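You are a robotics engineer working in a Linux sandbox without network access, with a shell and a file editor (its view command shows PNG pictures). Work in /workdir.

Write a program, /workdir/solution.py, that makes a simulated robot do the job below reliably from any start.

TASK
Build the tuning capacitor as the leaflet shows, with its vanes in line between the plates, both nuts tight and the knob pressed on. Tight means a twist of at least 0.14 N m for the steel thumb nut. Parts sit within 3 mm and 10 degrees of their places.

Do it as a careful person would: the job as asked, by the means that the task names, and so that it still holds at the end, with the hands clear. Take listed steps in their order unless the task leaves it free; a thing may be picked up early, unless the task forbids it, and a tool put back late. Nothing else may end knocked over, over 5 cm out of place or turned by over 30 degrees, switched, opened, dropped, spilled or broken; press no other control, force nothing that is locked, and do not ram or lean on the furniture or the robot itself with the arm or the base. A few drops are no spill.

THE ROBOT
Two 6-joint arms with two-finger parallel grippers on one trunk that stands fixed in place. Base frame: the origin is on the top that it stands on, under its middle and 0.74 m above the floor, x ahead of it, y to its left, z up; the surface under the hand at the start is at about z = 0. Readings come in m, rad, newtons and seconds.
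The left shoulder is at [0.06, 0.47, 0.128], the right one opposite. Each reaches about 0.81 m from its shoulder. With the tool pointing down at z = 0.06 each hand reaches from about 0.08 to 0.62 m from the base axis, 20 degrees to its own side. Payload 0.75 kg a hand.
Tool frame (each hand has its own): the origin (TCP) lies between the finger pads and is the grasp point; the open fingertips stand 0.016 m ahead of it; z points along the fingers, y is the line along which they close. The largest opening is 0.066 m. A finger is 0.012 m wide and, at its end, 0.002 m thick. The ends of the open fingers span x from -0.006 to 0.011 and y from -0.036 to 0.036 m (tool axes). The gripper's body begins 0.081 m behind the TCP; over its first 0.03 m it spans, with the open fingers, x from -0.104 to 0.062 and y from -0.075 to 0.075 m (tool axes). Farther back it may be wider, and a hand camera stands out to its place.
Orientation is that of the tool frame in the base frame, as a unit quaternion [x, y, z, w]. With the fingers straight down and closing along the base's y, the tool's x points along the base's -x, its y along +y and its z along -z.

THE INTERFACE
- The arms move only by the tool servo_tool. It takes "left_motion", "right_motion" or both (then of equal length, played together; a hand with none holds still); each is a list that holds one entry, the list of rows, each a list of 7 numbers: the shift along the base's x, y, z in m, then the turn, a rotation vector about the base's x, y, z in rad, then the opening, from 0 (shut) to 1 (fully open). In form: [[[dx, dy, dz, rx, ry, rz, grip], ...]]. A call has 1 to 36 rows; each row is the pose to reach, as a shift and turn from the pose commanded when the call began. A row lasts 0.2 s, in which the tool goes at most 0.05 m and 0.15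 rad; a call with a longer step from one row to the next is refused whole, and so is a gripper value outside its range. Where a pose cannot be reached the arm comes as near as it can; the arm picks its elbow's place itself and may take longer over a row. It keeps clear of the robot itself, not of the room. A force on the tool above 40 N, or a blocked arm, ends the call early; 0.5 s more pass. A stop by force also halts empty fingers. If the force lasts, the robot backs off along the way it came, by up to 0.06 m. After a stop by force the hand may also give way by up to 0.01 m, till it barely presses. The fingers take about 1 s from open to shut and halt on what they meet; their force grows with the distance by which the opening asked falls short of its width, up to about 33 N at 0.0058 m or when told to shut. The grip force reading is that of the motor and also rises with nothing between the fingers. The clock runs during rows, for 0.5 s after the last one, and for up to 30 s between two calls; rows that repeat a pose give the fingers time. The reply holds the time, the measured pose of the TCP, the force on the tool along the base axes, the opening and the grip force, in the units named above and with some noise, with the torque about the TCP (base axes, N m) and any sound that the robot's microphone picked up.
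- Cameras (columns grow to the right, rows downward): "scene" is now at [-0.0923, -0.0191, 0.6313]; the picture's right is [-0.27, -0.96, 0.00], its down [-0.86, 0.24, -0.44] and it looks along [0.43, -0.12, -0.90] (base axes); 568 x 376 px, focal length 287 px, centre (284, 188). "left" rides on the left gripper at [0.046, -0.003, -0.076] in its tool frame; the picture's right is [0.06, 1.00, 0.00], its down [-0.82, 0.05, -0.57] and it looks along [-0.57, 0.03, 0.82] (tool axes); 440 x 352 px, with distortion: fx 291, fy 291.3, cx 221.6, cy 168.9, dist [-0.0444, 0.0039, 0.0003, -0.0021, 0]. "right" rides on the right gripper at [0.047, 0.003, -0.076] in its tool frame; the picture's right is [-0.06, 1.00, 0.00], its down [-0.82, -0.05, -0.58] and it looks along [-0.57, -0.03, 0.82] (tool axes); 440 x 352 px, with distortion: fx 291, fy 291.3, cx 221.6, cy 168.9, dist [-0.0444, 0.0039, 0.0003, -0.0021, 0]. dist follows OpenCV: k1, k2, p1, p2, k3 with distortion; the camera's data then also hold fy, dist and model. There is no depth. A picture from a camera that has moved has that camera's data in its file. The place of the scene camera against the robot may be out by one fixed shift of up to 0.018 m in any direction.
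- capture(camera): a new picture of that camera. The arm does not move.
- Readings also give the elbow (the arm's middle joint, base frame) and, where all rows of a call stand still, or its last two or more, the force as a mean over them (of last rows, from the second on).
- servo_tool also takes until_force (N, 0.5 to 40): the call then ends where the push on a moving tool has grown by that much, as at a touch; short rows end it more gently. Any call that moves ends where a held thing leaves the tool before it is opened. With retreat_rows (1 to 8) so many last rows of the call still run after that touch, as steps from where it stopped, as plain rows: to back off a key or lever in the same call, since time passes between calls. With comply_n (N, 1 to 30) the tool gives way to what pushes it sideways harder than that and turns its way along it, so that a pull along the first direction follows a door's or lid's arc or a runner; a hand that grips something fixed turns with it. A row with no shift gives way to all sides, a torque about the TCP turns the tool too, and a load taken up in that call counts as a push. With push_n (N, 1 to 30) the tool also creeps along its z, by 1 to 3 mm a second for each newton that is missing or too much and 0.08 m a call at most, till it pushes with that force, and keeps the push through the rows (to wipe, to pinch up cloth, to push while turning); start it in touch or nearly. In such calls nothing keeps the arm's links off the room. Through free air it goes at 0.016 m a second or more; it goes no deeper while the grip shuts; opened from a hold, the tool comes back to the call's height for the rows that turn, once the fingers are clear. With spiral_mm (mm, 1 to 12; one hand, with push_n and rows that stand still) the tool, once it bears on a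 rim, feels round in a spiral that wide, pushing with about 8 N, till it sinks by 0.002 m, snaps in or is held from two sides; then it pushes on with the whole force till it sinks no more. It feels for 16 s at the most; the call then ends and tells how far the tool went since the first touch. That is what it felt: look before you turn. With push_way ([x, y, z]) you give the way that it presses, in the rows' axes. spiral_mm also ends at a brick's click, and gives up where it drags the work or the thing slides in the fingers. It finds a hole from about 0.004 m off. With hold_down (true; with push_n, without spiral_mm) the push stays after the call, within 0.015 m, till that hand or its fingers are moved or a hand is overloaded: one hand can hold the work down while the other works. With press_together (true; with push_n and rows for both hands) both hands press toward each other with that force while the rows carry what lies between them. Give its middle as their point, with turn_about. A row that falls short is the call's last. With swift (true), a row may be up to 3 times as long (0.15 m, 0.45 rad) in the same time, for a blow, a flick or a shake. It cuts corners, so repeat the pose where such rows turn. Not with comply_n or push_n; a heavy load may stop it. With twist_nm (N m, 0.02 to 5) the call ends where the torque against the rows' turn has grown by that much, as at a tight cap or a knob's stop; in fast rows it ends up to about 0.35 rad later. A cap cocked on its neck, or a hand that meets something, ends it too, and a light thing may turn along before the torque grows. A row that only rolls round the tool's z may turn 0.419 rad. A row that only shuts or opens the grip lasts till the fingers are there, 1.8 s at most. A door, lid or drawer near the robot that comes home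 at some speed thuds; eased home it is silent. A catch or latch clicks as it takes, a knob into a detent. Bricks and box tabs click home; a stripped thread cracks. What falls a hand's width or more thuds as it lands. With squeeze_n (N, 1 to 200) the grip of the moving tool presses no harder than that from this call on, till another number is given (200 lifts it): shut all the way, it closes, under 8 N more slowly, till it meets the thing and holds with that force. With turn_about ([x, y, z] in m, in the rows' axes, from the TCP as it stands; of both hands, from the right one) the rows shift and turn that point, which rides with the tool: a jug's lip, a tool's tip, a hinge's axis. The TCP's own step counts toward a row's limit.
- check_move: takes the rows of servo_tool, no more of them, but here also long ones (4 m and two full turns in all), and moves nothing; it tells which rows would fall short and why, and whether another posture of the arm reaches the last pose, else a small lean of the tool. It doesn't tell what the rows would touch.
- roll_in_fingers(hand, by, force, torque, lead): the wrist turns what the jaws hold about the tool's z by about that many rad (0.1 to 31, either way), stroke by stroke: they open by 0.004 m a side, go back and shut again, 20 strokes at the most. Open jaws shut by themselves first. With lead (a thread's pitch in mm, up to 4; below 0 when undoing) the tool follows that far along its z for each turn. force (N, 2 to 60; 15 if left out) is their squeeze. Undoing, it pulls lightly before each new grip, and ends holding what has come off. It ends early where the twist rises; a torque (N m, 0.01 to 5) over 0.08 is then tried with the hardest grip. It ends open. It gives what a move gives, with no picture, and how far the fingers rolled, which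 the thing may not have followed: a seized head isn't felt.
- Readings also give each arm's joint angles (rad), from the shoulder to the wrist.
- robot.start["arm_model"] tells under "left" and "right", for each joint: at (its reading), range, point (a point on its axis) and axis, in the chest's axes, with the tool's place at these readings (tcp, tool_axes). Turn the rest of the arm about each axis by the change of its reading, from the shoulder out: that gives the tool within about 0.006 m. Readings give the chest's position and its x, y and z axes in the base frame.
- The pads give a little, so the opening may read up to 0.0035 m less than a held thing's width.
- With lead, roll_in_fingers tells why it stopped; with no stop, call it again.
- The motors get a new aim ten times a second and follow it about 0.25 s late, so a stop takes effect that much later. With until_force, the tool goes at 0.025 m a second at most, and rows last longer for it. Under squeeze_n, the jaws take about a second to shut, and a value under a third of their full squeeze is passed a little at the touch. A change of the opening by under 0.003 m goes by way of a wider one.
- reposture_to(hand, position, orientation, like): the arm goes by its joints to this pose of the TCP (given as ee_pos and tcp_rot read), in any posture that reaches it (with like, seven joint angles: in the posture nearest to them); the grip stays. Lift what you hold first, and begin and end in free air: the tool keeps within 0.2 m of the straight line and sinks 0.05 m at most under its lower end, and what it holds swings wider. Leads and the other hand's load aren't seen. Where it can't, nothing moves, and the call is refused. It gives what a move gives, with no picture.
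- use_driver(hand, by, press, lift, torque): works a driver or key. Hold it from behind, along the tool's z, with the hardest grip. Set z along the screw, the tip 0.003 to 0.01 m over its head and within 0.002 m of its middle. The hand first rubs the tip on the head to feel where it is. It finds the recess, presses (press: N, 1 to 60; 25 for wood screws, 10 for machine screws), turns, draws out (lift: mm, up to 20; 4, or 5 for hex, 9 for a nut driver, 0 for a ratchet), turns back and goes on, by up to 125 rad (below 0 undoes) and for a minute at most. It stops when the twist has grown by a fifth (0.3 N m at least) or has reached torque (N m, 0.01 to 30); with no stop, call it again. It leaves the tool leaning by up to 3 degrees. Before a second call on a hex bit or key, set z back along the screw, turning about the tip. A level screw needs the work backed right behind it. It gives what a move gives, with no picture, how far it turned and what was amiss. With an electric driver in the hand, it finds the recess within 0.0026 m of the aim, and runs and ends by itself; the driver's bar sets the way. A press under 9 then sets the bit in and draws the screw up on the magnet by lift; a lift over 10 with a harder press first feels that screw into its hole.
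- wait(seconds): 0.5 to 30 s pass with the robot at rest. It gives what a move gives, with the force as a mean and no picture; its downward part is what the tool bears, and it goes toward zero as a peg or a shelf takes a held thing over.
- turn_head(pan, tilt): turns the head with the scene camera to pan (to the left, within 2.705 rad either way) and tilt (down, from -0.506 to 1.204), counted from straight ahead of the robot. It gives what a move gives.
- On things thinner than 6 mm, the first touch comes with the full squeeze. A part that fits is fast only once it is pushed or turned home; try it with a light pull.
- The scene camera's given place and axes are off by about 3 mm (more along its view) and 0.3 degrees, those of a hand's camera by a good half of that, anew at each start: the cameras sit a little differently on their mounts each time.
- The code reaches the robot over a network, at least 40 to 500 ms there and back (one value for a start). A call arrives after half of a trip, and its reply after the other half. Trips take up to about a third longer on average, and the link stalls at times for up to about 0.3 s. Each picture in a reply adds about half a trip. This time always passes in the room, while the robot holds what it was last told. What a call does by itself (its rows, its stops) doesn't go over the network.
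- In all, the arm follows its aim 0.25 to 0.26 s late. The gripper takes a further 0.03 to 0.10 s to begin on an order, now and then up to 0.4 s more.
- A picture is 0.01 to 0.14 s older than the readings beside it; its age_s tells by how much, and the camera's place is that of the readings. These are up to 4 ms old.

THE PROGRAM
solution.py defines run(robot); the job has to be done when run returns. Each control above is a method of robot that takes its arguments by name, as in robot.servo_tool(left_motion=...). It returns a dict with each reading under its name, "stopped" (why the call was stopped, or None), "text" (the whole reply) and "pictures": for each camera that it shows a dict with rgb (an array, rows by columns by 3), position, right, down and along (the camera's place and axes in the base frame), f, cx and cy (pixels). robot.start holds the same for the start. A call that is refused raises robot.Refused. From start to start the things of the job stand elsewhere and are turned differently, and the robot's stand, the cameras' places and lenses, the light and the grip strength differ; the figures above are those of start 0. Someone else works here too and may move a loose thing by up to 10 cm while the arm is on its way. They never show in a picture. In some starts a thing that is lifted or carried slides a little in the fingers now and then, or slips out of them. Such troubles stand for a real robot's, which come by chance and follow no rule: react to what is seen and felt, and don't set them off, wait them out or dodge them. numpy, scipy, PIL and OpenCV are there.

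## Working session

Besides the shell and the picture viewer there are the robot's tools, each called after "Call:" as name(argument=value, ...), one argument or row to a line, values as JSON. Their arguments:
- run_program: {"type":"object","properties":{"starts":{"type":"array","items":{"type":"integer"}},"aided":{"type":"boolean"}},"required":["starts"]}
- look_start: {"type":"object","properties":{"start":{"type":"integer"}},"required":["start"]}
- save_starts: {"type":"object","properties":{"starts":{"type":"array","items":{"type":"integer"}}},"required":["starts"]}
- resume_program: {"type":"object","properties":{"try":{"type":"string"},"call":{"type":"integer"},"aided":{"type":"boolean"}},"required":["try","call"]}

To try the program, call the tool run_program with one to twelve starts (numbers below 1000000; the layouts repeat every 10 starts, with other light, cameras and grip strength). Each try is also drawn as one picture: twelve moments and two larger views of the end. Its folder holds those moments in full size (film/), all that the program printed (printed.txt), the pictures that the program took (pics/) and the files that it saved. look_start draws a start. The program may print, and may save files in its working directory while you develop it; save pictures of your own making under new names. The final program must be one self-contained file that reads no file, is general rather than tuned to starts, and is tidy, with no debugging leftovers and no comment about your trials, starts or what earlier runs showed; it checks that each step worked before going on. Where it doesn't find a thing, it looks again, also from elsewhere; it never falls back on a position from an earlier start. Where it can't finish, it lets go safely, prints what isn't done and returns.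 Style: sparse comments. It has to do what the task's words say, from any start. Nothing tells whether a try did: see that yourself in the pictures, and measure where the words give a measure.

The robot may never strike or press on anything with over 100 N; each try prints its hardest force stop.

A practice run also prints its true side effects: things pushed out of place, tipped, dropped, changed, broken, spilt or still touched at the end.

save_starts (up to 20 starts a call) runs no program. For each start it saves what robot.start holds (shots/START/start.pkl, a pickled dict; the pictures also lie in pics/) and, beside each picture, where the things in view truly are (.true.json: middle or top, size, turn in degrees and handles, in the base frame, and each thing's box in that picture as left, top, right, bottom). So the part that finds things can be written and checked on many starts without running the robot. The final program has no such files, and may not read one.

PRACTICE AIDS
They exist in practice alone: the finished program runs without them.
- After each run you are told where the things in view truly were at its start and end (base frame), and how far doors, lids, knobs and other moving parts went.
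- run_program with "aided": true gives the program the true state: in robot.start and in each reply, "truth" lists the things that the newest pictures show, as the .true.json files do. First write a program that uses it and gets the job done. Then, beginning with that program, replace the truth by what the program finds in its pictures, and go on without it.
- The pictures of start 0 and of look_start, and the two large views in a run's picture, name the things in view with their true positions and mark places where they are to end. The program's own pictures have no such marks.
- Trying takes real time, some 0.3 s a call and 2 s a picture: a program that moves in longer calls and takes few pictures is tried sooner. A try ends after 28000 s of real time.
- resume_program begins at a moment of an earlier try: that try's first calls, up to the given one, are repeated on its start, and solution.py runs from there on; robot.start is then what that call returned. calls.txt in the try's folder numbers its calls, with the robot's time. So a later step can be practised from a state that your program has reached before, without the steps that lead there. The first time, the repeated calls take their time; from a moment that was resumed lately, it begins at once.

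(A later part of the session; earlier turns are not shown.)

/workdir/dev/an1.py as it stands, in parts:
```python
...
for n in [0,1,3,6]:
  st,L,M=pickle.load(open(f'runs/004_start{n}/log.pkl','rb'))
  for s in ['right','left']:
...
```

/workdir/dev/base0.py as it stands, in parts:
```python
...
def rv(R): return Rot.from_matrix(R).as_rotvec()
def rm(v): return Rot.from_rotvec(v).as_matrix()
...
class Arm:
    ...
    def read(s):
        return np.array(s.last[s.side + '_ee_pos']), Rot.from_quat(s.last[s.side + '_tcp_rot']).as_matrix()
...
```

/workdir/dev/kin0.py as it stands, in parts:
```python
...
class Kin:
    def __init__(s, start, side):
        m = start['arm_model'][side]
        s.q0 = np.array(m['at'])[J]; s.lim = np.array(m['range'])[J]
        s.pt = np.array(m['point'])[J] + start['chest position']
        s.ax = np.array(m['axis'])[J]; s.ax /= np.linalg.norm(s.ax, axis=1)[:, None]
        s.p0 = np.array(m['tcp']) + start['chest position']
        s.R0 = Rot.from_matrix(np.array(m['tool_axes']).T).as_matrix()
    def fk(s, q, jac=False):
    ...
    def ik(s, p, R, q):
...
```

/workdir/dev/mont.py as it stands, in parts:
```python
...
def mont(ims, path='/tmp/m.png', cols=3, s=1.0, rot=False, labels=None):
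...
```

View /tmp/m.png

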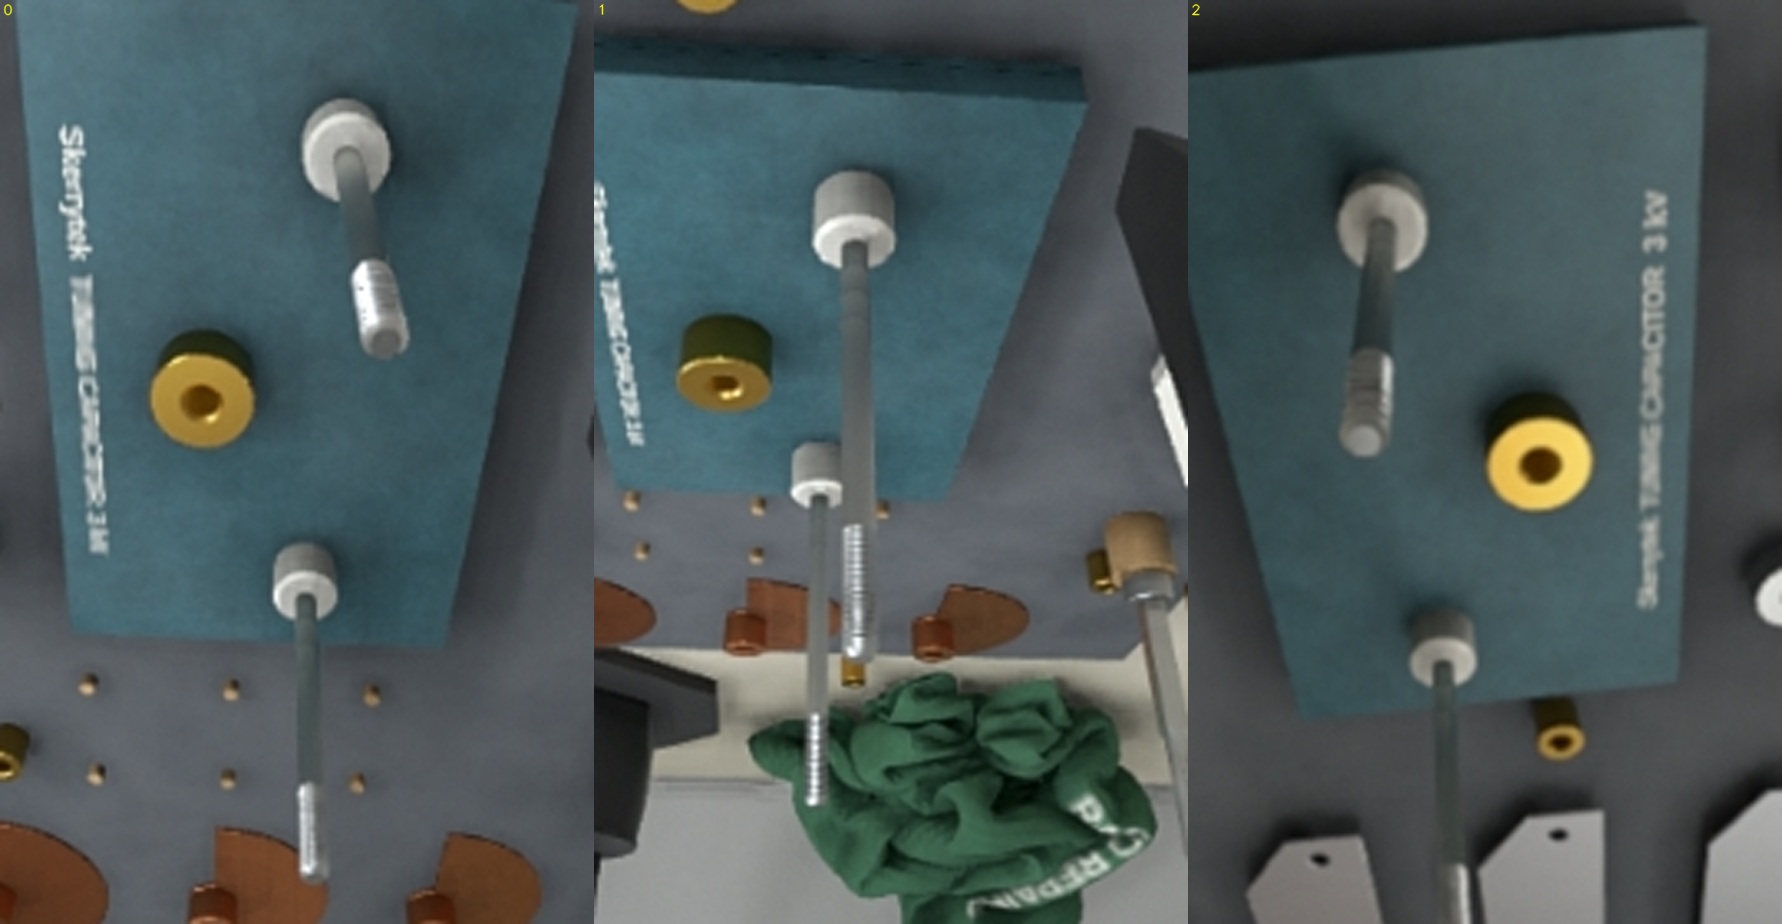

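View /tmp/a.png

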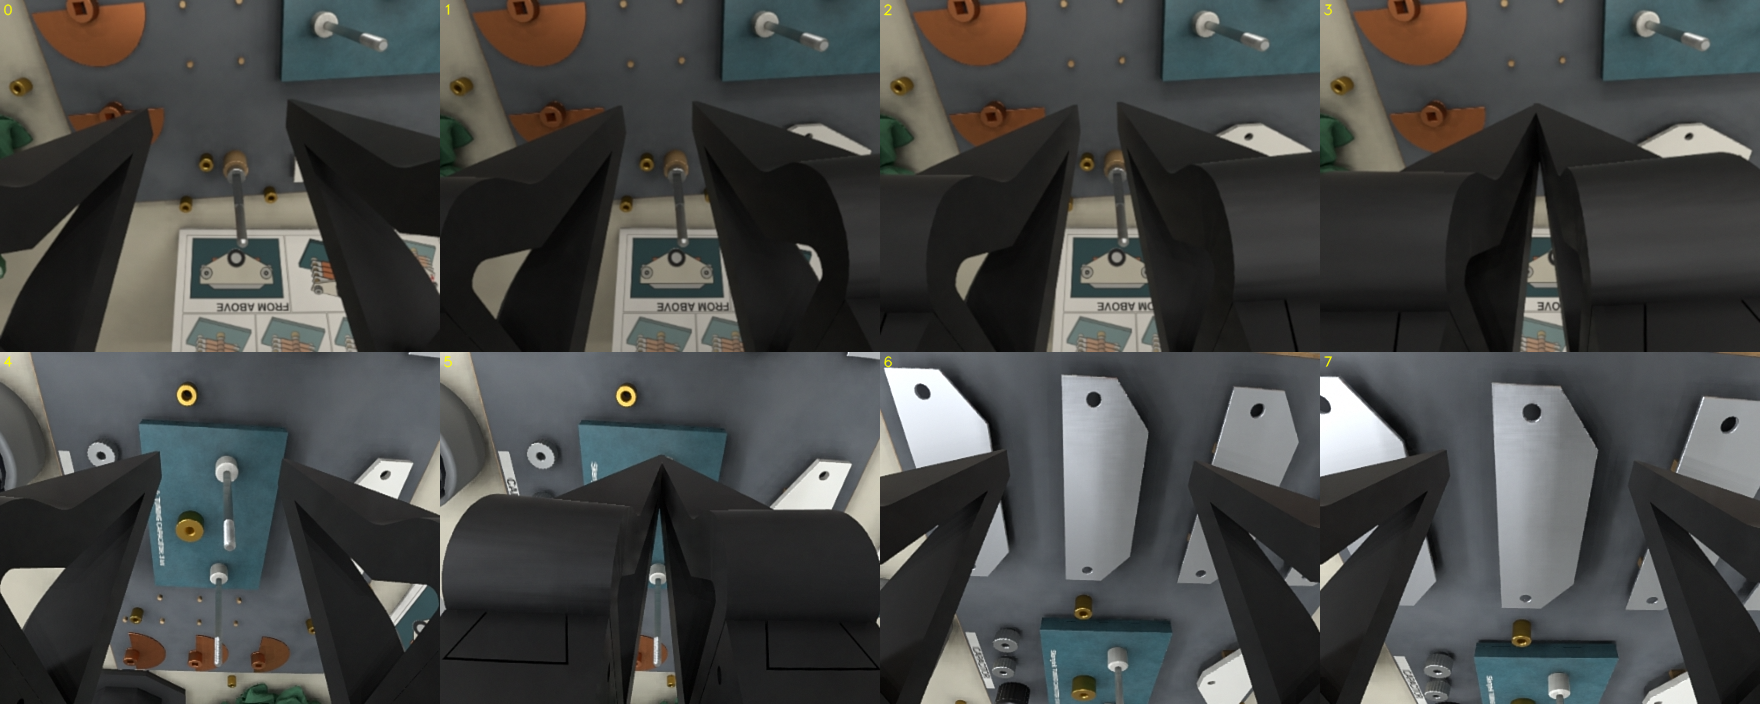

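```bash
cd /workdir; cat > dev/vis0.py <<'EOF'
MM = 1e-3
LUM = np.array([0.33, 0.34, 0.33])
def unit(v): return v / np.maximum(np.linalg.norm(v, axis=-1, keepdims=True), 1e-12)
def pose(R=None, t=(0, 0, 0)):
    T = np.eye(4)
    if R is not None: T[:3, :3] = R
    T[:3, 3] = t
    return T
def inv(T): return pose(T[:3, :3].T, -T[:3, :3].T @ T[:3, 3])
def act(T, P): return np.asarray(P) @ T[:3, :3].T + T[:3, 3]
def exp6(x): return pose(cv2.Rodrigues(np.array(x[3:6], float))[0], x[:3])
def log6(T): return np.r_[T[:3, 3], rv(T[:3, :3])]

class View:
    def __init__(s, pic):
        s.rgb = np.ascontiguousarray(pic['rgb'])
        s.img = cv2.GaussianBlur(s.rgb.astype(np.float32), (0, 0), 0.6)
        s.h, s.w = s.rgb.shape[:2]
        s.f = np.array([pic['f'], pic.get('fy', pic['f'])]); s.c = np.array([pic['cx'], pic['cy']])
        s.dist = np.array(pic.get('dist', np.zeros(5)), float)
        s.T = pose(Rot.from_matrix(np.c_[pic['right'], pic['down'], pic['along']]).as_matrix(), pic['position'])
        s.free = np.ones((s.h, s.w), bool)
    def px(s, P):
        z = np.maximum(P[..., 2], 1e-3)
        x, y = np.clip(P[..., 0] / z, -2, 2), np.clip(P[..., 1] / z, -2, 2)
        k1, k2, p1, p2, k3 = s.dist
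        r = x * x + y * y; k = 1 + r * (k1 + r * (k2 + r * k3))
        return np.stack([x * k + 2 * p1 * x * y + p2 * (r + 2 * x * x), y * k + p1 * (r + 2 * y * y) + 2 * p2 * x * y], -1) * s.f + s.c + PIX
    def ray(s, uv):
        K = np.array([[s.f[0], 0, s.c[0] + PIX], [0, s.f[1], s.c[1] + PIX], [0, 0, 1]])
        n = cv2.undistortPoints(np.array(uv, float).reshape(-1, 1, 2), K, s.dist)[:, 0]
        return np.c_[n, np.ones(len(n))]
    def sample(s, uv, img=None):
        uv = uv.astype(np.float32)
        return cv2.remap(s.img if img is None else img, uv[..., 0], uv[..., 1], cv2.INTER_CUBIC, borderMode=cv2.BORDER_REPLICATE)
    def sees(s, uv):
        u, v = np.rint(uv[..., 0]).astype(int), np.rint(uv[..., 1]).astype(int)
        return (u > 1) & (u < s.w - 2) & (v > 1) & (v < s.h - 2) & s.free[np.clip(v, 0, s.h - 1), np.clip(u, 0, s.w - 1)]
PIX = -0.5

def ring(x, y, r, n=32):
    a = (np.arange(n) + 0.5) * 2 * np.pi / n
    return np.c_[x + r * np.cos(a), y + r * np.sin(a)]

class Solid:
    """An upright convex prism (outline counter-clockwise) or cylinder (x, y, r), in mm."""
    def __init__(s, shape, z0, z1, holes=(), use='tcbvh', step=3.0, tag=0):
        s.round = np.ndim(shape) == 1
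        s.shape = np.array(shape, float) * MM
        s.z0, s.z1, s.use, s.step, s.tag = z0 * MM, z1 * MM, use, step * MM, tag
        s.holes = [np.array(h, float) * MM for h in holes]
        s.poly = ring(*s.shape, 16) if s.round else s.shape
        s.out = unit((np.roll(s.poly, -1, 0) - s.poly) @ np.array([[0, -1], [1, 0]]))
    def rim(s, shape):
        if shape.ndim == 1:
            n = int(max(16, 2 * np.pi * shape[2] / s.step))
            p = ring(*shape, n)
            return p, unit(p - shape[:2])
        ps, ns = [], []
        for a, b in zip(shape, np.roll(shape, -1, 0)):
            n = int(max(1, np.linalg.norm(b - a) / s.step + 0.37))
            ps.append(a + (b - a) * ((np.arange(n) + 0.5) / n)[:, None])
            ns.append(np.tile(unit((b - a)[::-1] * [1, -1]), (n, 1)))
        return np.vstack(ps), np.vstack(ns)
    def edges(s, eye):
        out = []
        def add(p, z, n, kind, on, up=False):
            k = len(p)
            t = np.tile([0, 0, 1.0], (k, 1)) if up else np.c_[-n[:, 1], n[:, 0], np.zeros(k)]
            out.append(np.c_[p, z * np.ones(k), t, n, np.zeros(k), np.full(k, 'tcbvh'.index(kind) + 10 * s.tag), on * np.ones(k) * (kind in s.use)])
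        p, n = s.rim(s.shape)
        face = ((eye[:2] - p) * n).sum(1) > 0
        add(p, s.z1, n, 't', ~face); add(p, s.z1, n, 'c', face); add(p, s.z0, n, 'b', face)
        k = int((s.z1 - s.z0) / s.step + 0.37)
        z = s.z0 + (s.z1 - s.z0) * (np.arange(k) + 0.5) / max(k, 1)
        if s.round:
            d = eye[:2] - s.shape[:2]
            a = np.arctan2(d[1], d[0]) + np.array([-1, 1]) * np.arccos(min(1, s.shape[2] / np.linalg.norm(d)))
            ns = np.c_[np.cos(a), np.sin(a)]; sil = [(s.shape[:2] + s.shape[2] * m, m, True) for m in ns]
        else:
            f = ((eye[:2] - s.poly) * s.out).sum(1) > 0
            sil = [(v, unit(m + m0), a != b) for v, m, m0, a, b in zip(s.poly, s.out, np.roll(s.out, 1, 0), f, np.roll(f, 1))]
        for v, m, on in sil:
            add(np.tile(v, (k, 1)), z, np.tile(m, (k, 1)), 'v', on, True)
        for h in s.holes:
            p, n = s.rim(h); add(p, s.z1, -n, 'h', True)
        return np.vstack(out)
    def hides(s, P, eye, grow=0.0):
        N = np.vstack([np.c_[s.out, np.zeros(len(s.out))], [0, 0, 1], [0, 0, -1]])
        D = np.r_[(s.out * s.poly).sum(1), s.z1, -s.z0] + grow
        a, b = P @ N.T - D, (eye - P) @ N.T
        t = -a / np.where(np.abs(b) < 1e-12, 1e-12, b)
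        return np.where(b < 0, t, 0.004).max(1).clip(0.004) < np.where(b >= 0, t, 1).min(1)

def outline(solids, eye):
    E = []
    for a in solids:
        e = a.edges(eye)
        for b in solids:
            if b is not a: e[b.hides(e[:, :3], eye, 0.3 * MM if b.z1 > a.z0 + 1e-5 else -0.1*MM), 10] = 0
        E.append(e)
    return np.vstack(E)

def measure(v, T, E, reach):
    P = act(T, E[:, :3]); uv = v.px(P)
    t = unit(v.px(P + 1e-4 * E[:, 3:6] @ T[:3, :3].T) - uv)
    n = t[:, ::-1] * [1, -1]
    d = np.arange(-reach - 1.5, reach + 1.51, 0.5)
    G = uv[:, None] + d[None, :, None] * n[:, None]
    I = sum(v.sample(G + k * t[:, None]) for k in (-1, 0, 1)) / 3
    D = I[:, 2:] - I[:, :-2]; d = d[1:-1]
    L = D @ LUM
    M = np.sqrt(L ** 2 + 3 * ((D - L[..., None]) ** 2).sum(-1))
    peak = np.zeros_like(M, bool)
    peak[:, 1:-1] = (M[:, 1:-1] >= M[:, :-2]) & (M[:, 1:-1] > M[:, 2:])
    S = np.where(peak, np.sqrt(M) * np.exp(-0.5 * (d / reach) ** 2), 0)
    i = S.argmax(1).clip(1, len(d) - 2); k = np.arange(len(i))
    a, b, c = M[k, i - 1], M[k, i], M[k, i + 1]
    off = d[i] + 0.25 * (a - c) / np.minimum(a - 2 * b + c, -1e-6)
    at = uv + off[:, None] * n
    ok = (S[k, i] > 0) & (b > 2.0) & v.sees(uv) & v.sees(at) & (P[:, 2] > 0.02)
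    return at, n, ok * np.minimum(1, b / 8)

def fit(v, solids, T, sig, reaches=(8, 6, 4, 3, 2, 1.5)):
    T0 = T.copy(); W = np.diag(1 / np.array(sig) ** 2)
    for reach in reaches:
        E = outline(solids, inv(T)[:3, 3]); E = E[E[:, 10] > 0]
        at, n, w = measure(v, T, E, reach)
        for it in range(3):
            r = ((at - v.px(act(T, E[:, :3]))) * n).sum(1)
            uv = v.px(act(T, E[:, :3]))
            Jm = np.stack([((v.px(act(T @ exp6(d), E[:, :3])) - uv) * n).sum(1) / 1e-5 for d in 1e-5 * np.eye(6)], 1)
            u = w / (1 + (r / max(0.35, reach / 4)) ** 2) / 0.6 ** 2
            H = (Jm.T * u) @ Jm + W
            T = T @ exp6(np.linalg.solve(H, Jm.T @ (u * r) - W @ log6(inv(T0) @ T)))
    seen = v.sees(uv)
    return T, (w * (np.abs(r) < 0.8)).sum() / max(1, seen.sum()), H, (E, at, n, w, r)

def draw(v, solids, T, s=3, im=None, col=(255, 0, 255)):
    im = cv2.resize(v.rgb, None, fx=s, fy=s, interpolation=cv2.INTER_CUBIC) if im is None else im
    E = outline(solids, inv(T)[:3, 3]); E = E[E[:, 10] > 0]
    uv = v.px(act(T, E[:, :3]))
    for p in uv[v.sees(uv)]: cv2.circle(im, tuple(int(x) for x in np.rint((p + 0.5) * s - 0.5)), 1, col, -1)
    return im
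EOF
cat > dev/geo1.py <<'EOF'
for f in ['base0','kin0','vis0','mont']: exec(open(f'dev/{f}.py').read())
np.set_printoptions(precision=2,suppress=True,linewidth=190)
def rect(a,b): return [(-a,-b),(a,-b),(a,b),(-a,b)]
def foot(g):
    h,px,py,rc,hc,rp,hp,bx,rb,hb,rh,a,b=g
    S=[Solid(rect(a,b),0,h,use='tc',step=4),Solid((bx,0,rb),h,hb,[(bx,0,rh)],step=2,tag=1)]
    for y in (-py,py): S+=[Solid((px,y,rc),h,hc,step=2,tag=2),Solid((px,y,rp),hc,hp-1,use='v',tag=3),Solid((px,y,rp*.7),hp-1,hp,use='t',tag=4)]
    return S
def fingers(v):
    m=(cv2.GaussianBlur(v.rgb,(0,0),1.5).max(2)<42).astype(np.uint8)
    m=np.zeros((v.h,v.w),np.uint8)
    cv2.fillPoly(m,[np.array([(0,140),(128,92),(142,130),(75,352),(0,352)]),np.array([(440,135),(312,88),(303,130),(372,352),(440,352)])],1)
    v.free=m==0
if __name__=='__main__':
  st,L,M=pickle.load(open(f'runs/004_start3/log.pkl','rb'))
  v=View(L[46]['pic'])
  # corners picked by eye
  W=pose(None,[.191,-.064,.009])
  g=[12,14,56,8,26,3,115,-16,11,24,3.5,55,85]
  ims=[]
  for i in [46,4,1,41]:
    v=View(L[i]['pic']); fingers(v)
    ims.append(draw(v,foot(g),inv(v.T)@W,2))
  mont(ims,cols=2)
EOF
python3 dev/geo1.py
```

```text
(no output)
```

View /tmp/m.png

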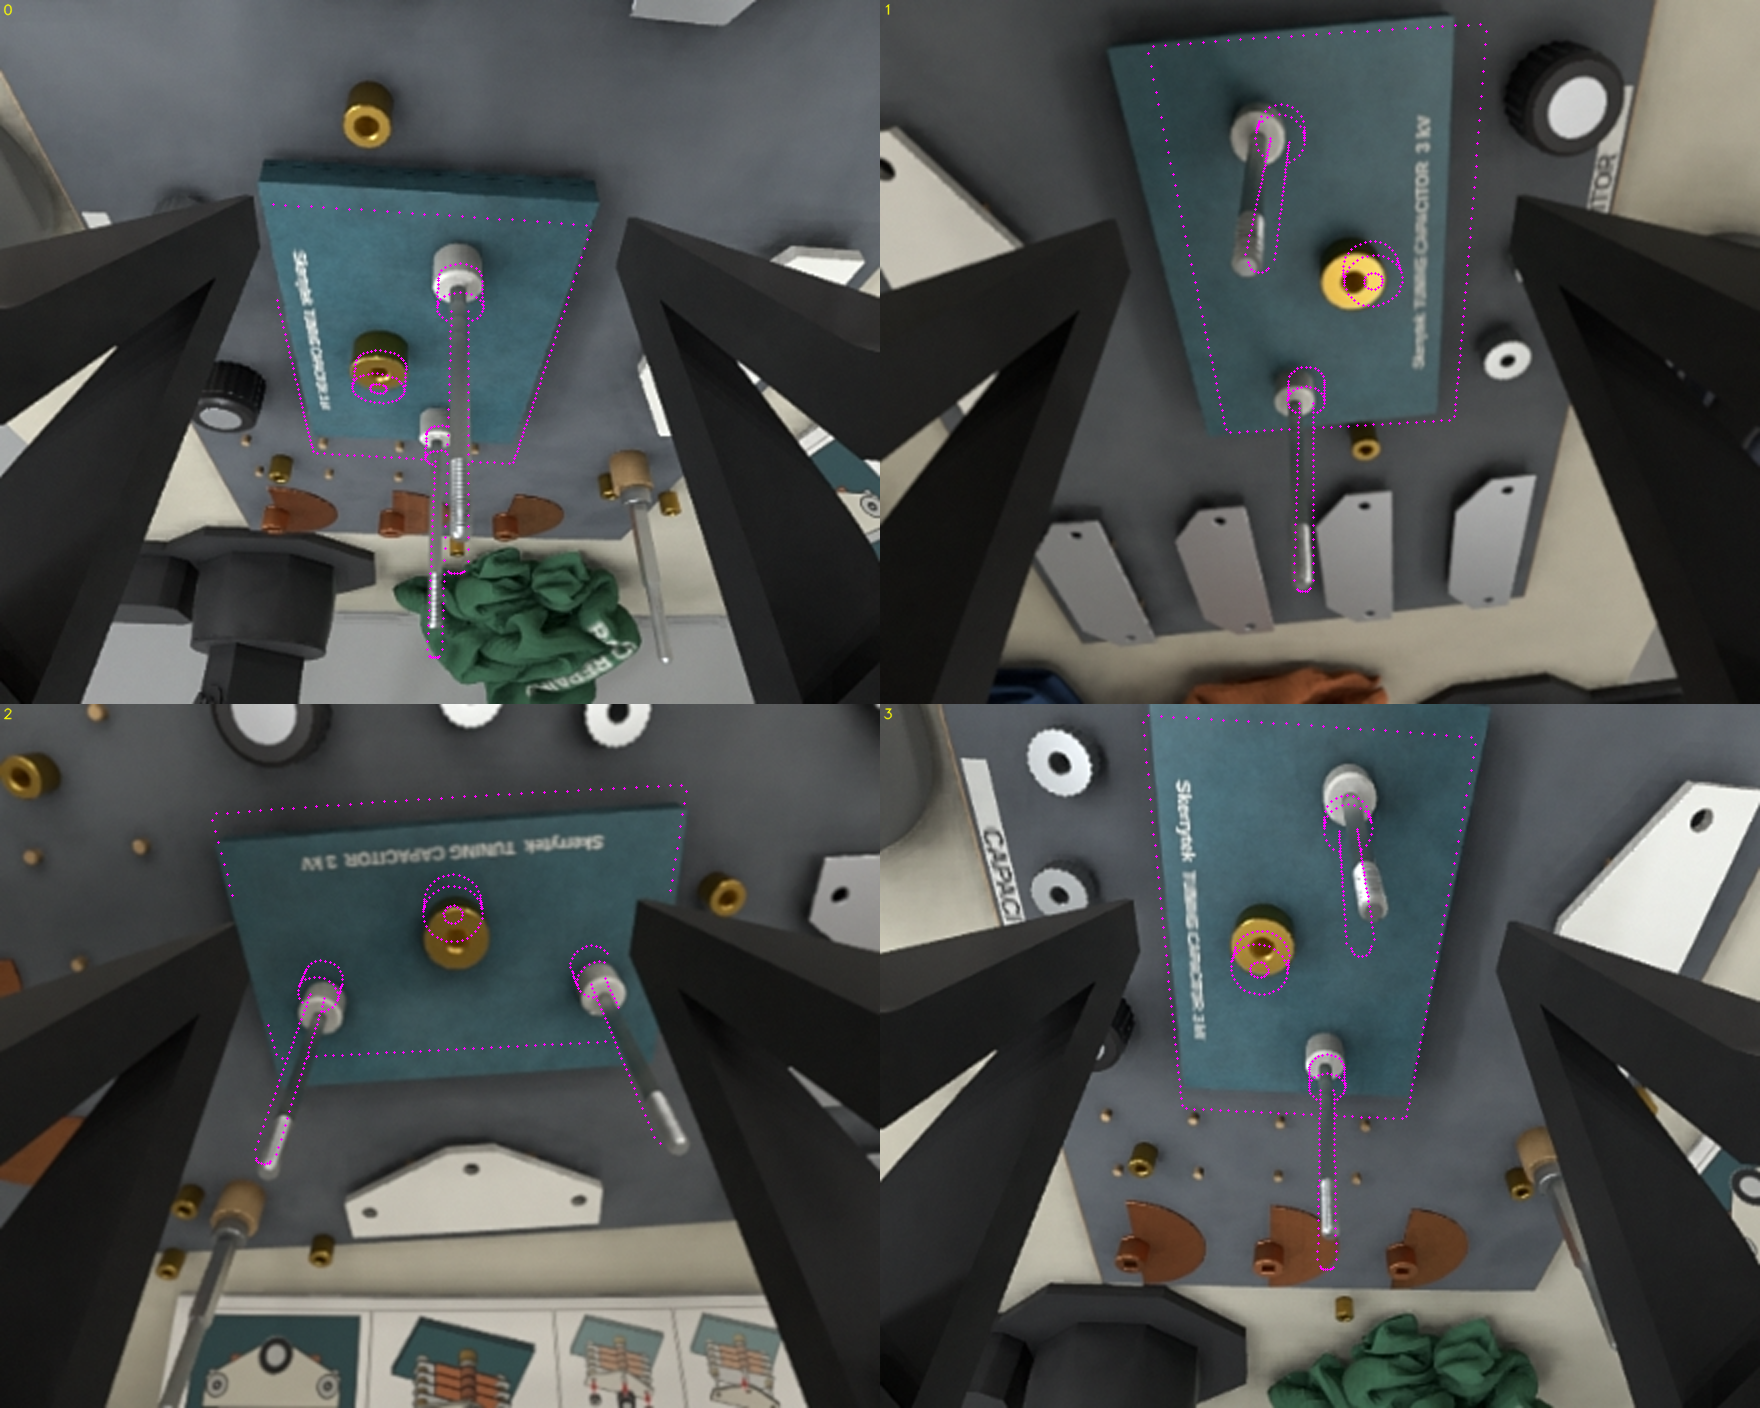

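```bash
cd /workdir; cat >> dev/vis0.py <<'EOF'

def edge_maps(v):
    if not hasattr(v, 'maps'):
        gx, gy = (cv2.Sobel(v.img, cv2.CV_32F, *k, scale=0.125) for k in ((1, 0), (0, 1)))
        def size(D):
            L = D @ LUM.astype(np.float32)
            return np.sqrt(L ** 2 + 3 * ((D - L[..., None]) ** 2).sum(-1))
        v.maps = []
        for a in np.arange(8) * np.pi / 8:
            c, s = np.float32(np.cos(a)), np.float32(np.sin(a))
            m = (size(gx * c + gy * s) - size(gy * c - gx * s)).clip(0)
            m = np.where(v.free, m / (m + 5), 0.2).astype(np.float32)
            v.maps.append(np.pad(cv2.GaussianBlur(m, (0, 0), 1.0), 80, constant_values=0.2))
    return v.maps

def coarse(v, solids, T, reach=25):
    E = outline(solids, inv(T)[:3, 3]); E = E[E[:, 10] > 0]
    P = act(T, E[:, :3]); uv = v.px(P)
    t = v.px(P + 1e-4 * E[:, 3:6] @ T[:3, :3].T) - uv
    b = np.rint(np.arctan2(-t[:, 0], t[:, 1]) / (np.pi / 8)).astype(int) % 8
    ok = v.sees(uv)
    S = np.zeros((2 * reach + 1,) * 2, np.float32); maps = edge_maps(v)
    for (x, y), k in zip(np.rint(uv[ok]).astype(int) + 80, b[ok]):
        S += maps[k][y - reach:y + reach + 1, x - reach:x + reach + 1]
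    y, x = np.unravel_index(S.argmax(), S.shape)
    c = np.median(uv[ok], 0)
    a, b = unit(v.ray([c, c + [x - reach, y - reach]]))
    return pose(rm(np.cross(a, b))) @ T, S.max() / max(1, ok.sum())
EOF
cat > dev/geo2.py <<'EOF'
import sys; __name__='x'; exec(open('dev/geo1.py').read())
W=pose(None,[.191,-.064,.009])
def bundle(model,g,views,Ts,free,iters=4,reaches=(3,2,1.5)):
    g=np.array(g,float)
    for it in range(iters):
        Hs=np.zeros((len(free),)*2); bs=np.zeros(len(free)); sc=[]
        S=model(g); Sd=[model(g+1e-3*np.eye(len(g))[j]) for j in free]
        for i,v in enumerate(views):
            T,q,H,_=fit(v,S,Ts[i],[.01]*3+[.1]*3,reaches); Ts[i]=T; sc.append(q)
            eye=inv(T)[:3,3]; E=outline(S,eye); m=E[:,10]>0; E=E[m]
            at,n,w=measure(v,T,E,2.0)
            uv=v.px(act(T,E[:,:3])); r=((at-uv)*n).sum(1)
            Jm=np.stack([((v.px(act(T@exp6(d),E[:,:3]))-uv)*n).sum(1)/1e-5 for d in 1e-5*np.eye(6)],1)
            G=[]
            for s_ in Sd:
                e=np.vstack([a.edges(eye) for a in s_])
                G.append(((v.px(act(T,e[m,:3]))-uv)*n).sum(1)/1e-3 if len(e)==len(m) else 0*r)
            G=np.array(G).T; u=w/(1+(r/.5)**2)/.36
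            A=np.linalg.inv((Jm.T*u)@Jm+np.diag([1e4]*3+[1e2]*3)); B=(G.T*u)@Jm
            Hs+=(G.T*u)@G-B@A@B.T; bs+=G.T@(u*r)-B@A@(Jm.T@(u*r))
        g[free]+=1.3*np.linalg.solve(Hs+np.eye(len(free))*.3,bs)
        print(g,np.mean(sc).round(3),np.min(sc).round(2))
    return g,sc
if len(sys.argv)>1:
  g=[12,14,56,8.5,26,3,115,-16,12,24,4,55,85]
  views=[];Ts=[];meta=[]
  for n in [0,1,3,6]:
    st,L,M=pickle.load(open(f'runs/004_start{n}/log.pkl','rb'))
    for i,l in enumerate(L):
        if l['name'] not in('base','small'): continue
        v=View(l['pic']); fingers(v)
        T,s=coarse(v,foot(g),inv(v.T)@W,30); del v.maps
        T,q,H,_=fit(v,foot(g),T,[.006]*3+[.05]*3)
        views.append(v);Ts.append(T);meta.append((n,i))
  k=[i for i,m in enumerate(meta) if m[1]<17 or 40<=m[1]<51]
  g,sc=bundle(foot,g,[views[i] for i in k],[Ts[i] for i in k],list(range(11)),7)
  res=[]
  for v,T,m in zip(views,Ts,meta):
    T,q,H,_=fit(v,foot(g),T,[.01]*3+[.1]*3,(5,3,2,1.5,1.5)); res.append((m,T,q,H))
  pickle.dump((g,res),open('dev/geo2.pkl','wb'))
  o=np.argsort([r[2] for r in res]); print([round(res[i][2],2) for i in o[:20]])
  mont([draw(views[i],foot(g),res[i][1],2) for i in [o[0],o[3],o[60],o[150]]],cols=2)
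EOF
time python3 dev/geo2.py 1
```

```text
[ 12.12  12.52  56.07   8.34  26.2    2.87 114.8  -16.52  11.89  25.33   4.18  55.    85.  ] 0.588 0.35
[ 12.54  11.28  56.15   8.38  26.3    2.82 114.18 -16.97  11.82  26.09   4.26  55.    85.  ] 0.743 0.51
[ 12.7   11.1   56.1    8.41  26.53   2.83 113.5  -17.02  11.8   26.37   4.34  55.    85.  ] 0.887 0.47
[ 12.76  11.07  56.09   8.42  26.63   2.83 113.33 -17.03  11.8   26.47   4.38  55.    85.  ] 0.899 0.49
[ 12.76  11.06  56.09   8.43  26.64   2.83 113.33 -17.03  11.8   26.49   4.41  55.    85.  ] 0.899 0.55
[ 12.76  11.06  56.09   8.43  26.64   2.83 113.32 -17.03  11.8   26.49   4.42  55.    85.  ] 0.9 0.75
[ 12.76  11.06  56.09   8.43  26.64   2.83 113.32 -17.03  11.8   26.5    4.42  55.    85.  ] 0.9 0.79
[np.float64(0.49), np.float64(0.58), np.float64(0.67), np.float64(0.71), np.float64(0.79), np.float64(0.82), np.float64(0.82), np.float64(0.82), np.float64(0.83), np.float64(0.84), np.float64(0.84), np.float64(0.85), np.float64(0.85), np.float64(0.85), np.float64(0.85), np.float64(0.85), np.float64(0.85), np.float64(0.86), np.float64(0.86), np.float64(0.86)]
real	1m37.672s
user	1m34.077s
sys	0m3.866s
```

View /tmp/m.png

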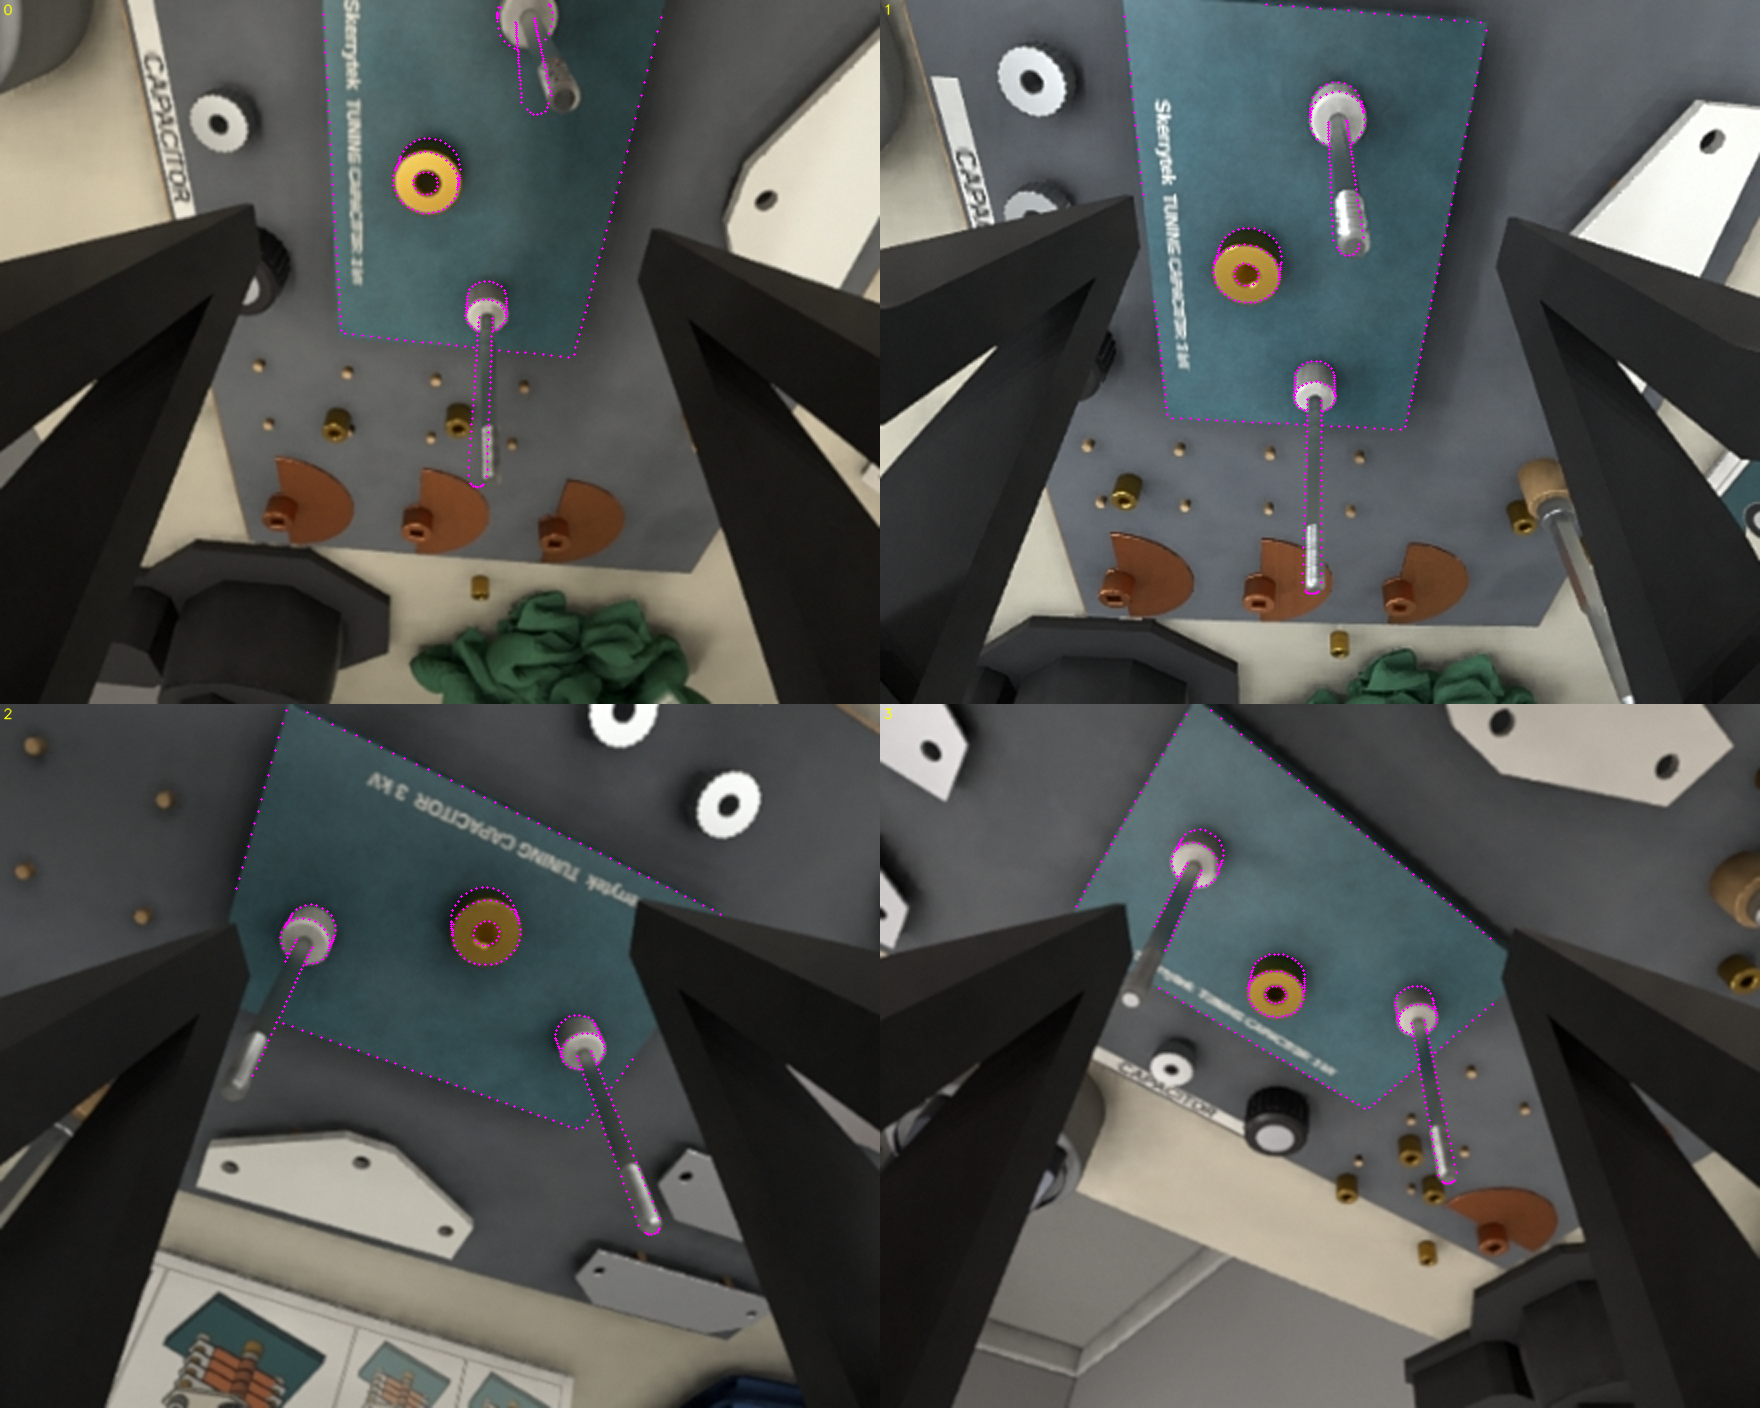

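```bash
cd /workdir; cat > dev/an2.py <<'EOF'
import sys; __name__='x'; exec(open('dev/geo1.py').read())
np.set_printoptions(precision=1,suppress=True,linewidth=190)
g,res=pickle.load(open('dev/geo2.pkl','rb'))
W=pose(None,[.191,-.064,.009+.014-g[0]*1e-3])
D={}
for n in [0,1,3,6]:
    st,L,M=pickle.load(open(f'runs/004_start{n}/log.pkl','rb'))
    st0=pickle.load(open(f'shots/{n}/start.pkl','rb'))
    for (k,i),T,q,H in res:
        if k!=n or q<0.8: continue
        l=L[i]; s=l['side']; K=Kin(st,s); m=l['mov']
        qr=np.array(m[s+'_joint angles'])[J]
        Tc=View(l['pic']).T
        D.setdefault((n,s),[]).append(dict(i=i,Tc=Tc,Tt=W@inv(T),T=T,H=H,q=qr,K=K,m=m,name=l['name']))
for key,d in D.items():
    K=d[0]['K']
    X=np.mean([log6(inv(pose(K.fk(e['q'])[1],K.fk(e['q'])[0]))@e['Tc']) for e in d],0); X=exp6(X)
    for e in d:
        e['X']=X
        a=e['Tc']@inv(X); e['q']=K.ik(a[:3,3],a[:3,:3],e['q'])
        b=e['Tt']@inv(X); e['qt']=K.ik(b[:3,3],b[:3,:3],e['q'])
        e['lag']=K.ik(*e['m']['cmd'],e['q'])-e['q']
        if key in[(3,'right')]: print(e['i'],np.round(e['q'],2)*10,(e['qt']-e['q'])*1e3,(b-a)[:3,3]*1e3,np.degrees(rv(b[:3,:3]@a[:3,:3].T)),e['lag']*1e3)
    print(key,np.mean([e['qt']-e['q'] for e in d],0)*1e3,np.std([e['qt']-e['q'] for e in d],0)*1e3)
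for d in D.values():
    for e in d: e['K']=e['K'].__dict__
pickle.dump(D,open('dev/an2.pkl','wb'))
EOF
python3 dev/an2.py
```

```text
(0, 'right') [ -4.2  -5.1   1.6  11.6   0.1 -10.1] [1.  1.  1.3 1.  1.8 1.2]
(0, 'left') [ 11.6 -29.4  49.5  30.7 -69.9  20.6] [ 2.5  9.1 17.7  2.1  9.1  2.5]
(1, 'right') [ -9.4 -15.   17.6  48.1 -18.4  -2. ] [1.9 1.6 2.6 1.  2.7 2.1]
(1, 'left') [ -5.3 -26.   28.4  47.9 -49.8  65.5] [1.6 2.8 6.4 1.1 4.1 1.7]
0 [13.5  1.9 14.6 -0.  14.9 13.4] [-23.2  -5.8  15.5  53.2  -9.  -19.8] [-1.4 -1.6 -2. ] [ 0.7  3.  -0.5] [ -4.9  10.9 -21.4   4.7   9.   -5.1]
1 [13.9  1.9 15.5 -0.  14.  13.9] [-22.5  -1.8   9.   52.2  -4.1 -18.2] [-1.3 -1.2 -1.7] [ 0.4  2.9 -0.8] [-1.9  9.6 -8.7  5.3  3.2 -2.9]
2 [13.3  1.4 16.5 -0.  13.7  7.4] [-21.   -2.3  10.3  52.5  -6.6 -17.1] [-2.4 -0.8 -1.9] [ 0.7  2.9 -0.9] [ -4.8 -23.   -3.6   2.3  -0.6 -10. ]
3 [12.6  0.7 17.4  0.1 13.5  0.6] [-21.   -3.2  11.3  56.1  -7.7 -17.4] [-3.5 -0.3 -1.7] [ 1.  3. -1.] [ -5.  -19.6  -5.2  -5.2   3.6  -4.3]
4 [12.   0.7 17.4  0.1 13.5 -3.7] [-19.7  -4.1  12.3  56.2  -7.4 -16.2] [-4.1 -0.2 -1.7] [ 1.2  2.9 -1. ] [  0.9  -7.7 -17.6  -9.3   5.1   3.1]
5 [11.5 -0.6 19.   0.1 13.3 -4.2] [-21.6  -3.   10.2  56.7  -5.5 -17.8] [-4.3  0.3 -1.5] [ 1.3  2.9 -1.1] [ -6.2 -19.7  -2.2  -9.5  -5.2  -3.8]
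6 [ 9.9 -2.7 22.7  2.2  9.2 -6.9] [-20.8   1.9   5.1  59.7  -3.5 -21.6] [-2.   2.3  0.1] [ 1.6  2.3 -1.5] [  2.8 -12.7   0.6 -13.2 -12.8   9.9]
7 [10.4 -2.7 20.7  1.2 11.8 -5.6] [-21.3  -0.9   7.7  58.   -3.9 -19.7] [-3.7  1.8 -0.5] [ 1.5  2.6 -0.9] [  8.5   8.1 -11.3 -14.9  -4.3  10.2]
8 [11.3  1.2 16.6  0.1 13.8 -9.6] [-21.2  -5.   12.6  57.6  -5.6 -17.8] [-3.7 -0.5 -1.3] [ 1.4  2.9 -0.9] [  4.6   6.1 -14.9 -14.3  -4.8  -3.6]
9 [ 11.1   2.4  14.9   0.1  14.3 -15.9] [-21.4  -5.9  14.8  57.1  -4.9 -18.3] [-3.2 -1.3 -1.4] [ 1.3  3.  -0.7] [  0.6  -3.4  -0.   -6.6 -18.3  -5.5]
10 [ 10.8   3.6  13.1   0.   14.9 -20.5] [-22.3  -8.3  18.8  57.   -5.9 -18.4] [-2.6 -2.2 -1.4] [ 1.4  3.  -0.6] [ -1.1  -3.8  -3.3  -5.1 -19.2  -3.8]
11 [ 12.    2.5  13.8   0.1  15.5 -12. ] [-20.5  -8.5  18.6  57.8  -7.  -16.7] [-3.8 -1.7 -1.4] [ 1.1  3.2 -0.4] [  7.9 -38.   13.6 -11.5 -14.9   7.3]
12 [12.3  2.  14.4  0.1 15.3 -3.5] [-19.8  -7.   14.9  55.5  -7.8 -14.4] [-3.4 -0.9 -1.1] [ 1.1  3.  -0.6] [  6.1 -31.5   4.7 -10.9  -6.   10.4]
13 [12.6  1.9 14.6  0.1 15.2  4.7] [-19.5  -3.   10.   52.1  -5.4 -14.6] [-2.6 -0.4 -1.4] [ 0.9  2.9 -0.5] [  6.1 -20.3 -12.6  -5.8   9.2   4. ]
14 [13.2  1.9 14.2 -0.1 15.3 13.2] [-22.1  -4.8  12.5  51.7  -6.4 -18. ] [-1.5 -1.3 -1.6] [ 0.7  2.9 -0.4] [ -3.3  10.5 -23.2   8.1  10.8  -2.8]
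15 [13.4  2.6 13.9 -0.1 14.9 18.4] [-21.9  -6.8  16.5  50.6  -8.6 -18.4] [-1.1 -2.1 -1.8] [ 0.6  2.8 -0.5] [ -3.2   6.  -18.4   8.5   4.7  -3.4]
16 [13.2  1.5 16.4 -0.  13.7  8.2] [-20.9  -0.5   7.9  52.2  -5.5 -16.5] [-2.2 -0.3 -1.9] [ 0.7  2.9 -0.9] [ -7.4 -19.9  -8.8   3.4   3.7 -10.9]
17 [13.1  1.5 16.4 -0.  13.7  8.2] [-21.4  -0.5   7.5  52.7  -4.8 -16.9] [-2.1 -0.3 -1.8] [ 0.7  2.9 -0.9] [ -6.1 -17.3 -12.    3.1   4.8  -9.6]
18 [13.1  1.5 16.4 -0.  13.7  8.1] [-20.4   0.8   5.6  51.8  -3.6 -15.1] [-2.3 -0.  -1.7] [ 0.6  2.8 -1. ] [ -6.9 -14.9 -14.5   3.1   5.5 -10.8]
19 [13.   1.5 16.4 -0.  13.7  8. ] [-20.7  -1.    7.9  52.4  -4.9 -16.3] [-2.3 -0.4 -1.7] [ 0.7  2.9 -0.9] [ -6.6 -11.7 -17.6   3.2   6.7 -11.2]
20 [12.9  1.5 16.4 -0.  13.7  8. ] [-20.4  -0.6   7.6  51.9  -5.  -15.2] [-2.3 -0.2 -1.7] [ 0.7  2.8 -1. ] [ -5.9  -9.2 -19.5   3.    7.3  -9.7]
21 [13.   1.5 16.4 -0.  13.7  8.1] [-21.1   0.3   6.5  52.   -4.1 -16. ] [-2.  -0.2 -1.8] [ 0.7  2.8 -1. ] [ -0.7 -13.7 -12.7   2.9   5.8  -4. ]
22 [13.2  1.5 16.5 -0.  13.7  8.2] [-21.5   0.7   5.7  52.3  -2.6 -16.8] [-2.  -0.3 -1.7] [ 0.6  2.9 -1. ] [  0.5 -20.  -10.6   2.7   5.5  -2. ]
23 [13.3  1.5 16.5 -0.  13.7  8.3] [-21.3  -0.2   7.   52.5  -3.5 -16.9] [-2.2 -0.5 -1.7] [ 0.6  2.9 -0.9] [ -1.2 -18.9 -10.9   2.7   5.4  -4. ]
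24 [13.2  1.5 16.4 -0.  13.7  8.2] [-21.4  -0.1   6.4  53.3  -2.9 -16.8] [-2.2 -0.4 -1.6] [ 0.6  2.9 -0.9] [ -5.9  -0.8 -20.1   2.8  10.5  -9.2]
25 [13.2  1.5 16.2 -0.  13.8  8.2] [-20.6  -1.8   9.6  52.4  -6.3 -15.9] [-2.3 -0.6 -1.9] [ 0.7  2.9 -0.9] [ -3.   11.1 -20.8   2.5  10.2  -6.8]
26 [13.2  1.5 16.1 -0.  13.8  8.2] [-21.3  -0.2   7.2  52.7  -4.6 -16.4] [-2.  -0.3 -1.8] [ 0.6  2.9 -0.9] [ -2.4  10.7 -19.7   2.5   9.6  -5.7]
27 [13.2  1.5 16.4 -0.  13.7  8.2] [-20.6  -0.5   7.9  52.5  -5.2 -15.9] [-2.4 -0.3 -1.9] [ 0.7  2.9 -1. ] [ -7.9 -19.  -11.6   2.5   5.6 -11.3]
28 [13.2  1.3 16.8 -0.  13.6  8.2] [-21.3  -1.5   9.4  52.3  -6.6 -17.5] [-2.3 -0.5 -1.9] [ 0.7  2.8 -0.9] [ -7.5 -20.1 -10.6   2.6   5.4 -10.9]
29 [13.1  1.3 16.3 -0.  13.9  8.2] [-21.   -0.3   7.6  53.1  -4.4 -16.6] [-2.4 -0.3 -1.9] [ 0.6  2.9 -0.8] [ -1.8   0.1 -17.    2.5   8.2  -5.1]
30 [13.2  1.3 16.2 -0.  14.1  8.2] [-20.9  -1.6   8.9  52.2  -5.6 -16.3] [-2.4 -0.4 -1.7] [ 0.7  2.9 -0.8] [ -3.9  -3.  -19.6   2.1   8.5  -6. ]
31 [13.2  1.3 16.1 -0.  14.2  8.2] [-21.7  -1.3   8.9  53.1  -5.2 -17.5] [-2.2 -0.5 -1.9] [ 0.7  2.9 -0.8] [ -4.4  -4.6 -15.3   2.5   6.   -6.9]
32 [13.2  1.3 16.4 -0.  13.8  8.2] [-21.8  -1.1   7.6  53.   -4.4 -18.2] [-2.  -0.4 -1.6] [ 0.7  2.9 -0.8] [-4.4  5.  -3.3  2.  -0.5 -6.6]
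33 [13.2  1.3 16.7 -0.  13.4  8.2] [-21.   -1.1   9.   52.   -6.1 -16. ] [-2.1 -0.5 -2. ] [ 0.7  2.8 -1. ] [-4.6 12.8 -3.2  2.1 -2.1 -6.5]
34 [13.2  1.3 16.7 -0.  13.3  8.2] [-21.2  -0.9   7.8  52.5  -4.9 -16.9] [-2.1 -0.5 -1.7] [ 0.7  2.8 -1. ] [-4.4 11.4 -5.2  2.2  0.  -6.3]
(3, 'right') [-21.2  -2.3   9.9  53.7  -5.4 -17.1] [0.8 2.6 3.6 2.3 1.5 1.4]
(3, 'left') [ 22.4 -13.4  14.  -17.6 -37.4  35.9] [2.  4.2 5.7 3.4 3.8 4.2]
(6, 'right') [ 12.5   1.7  14.6 -28.9 -13.7  25. ] [2.  1.6 1.5 1.4 1.6 2.9]
(6, 'left') [ 27.4   1.7  -0.6 -38.2 -38.3  27.3] [1.4 2.9 5.4 2.1 3.5 2. ]
```

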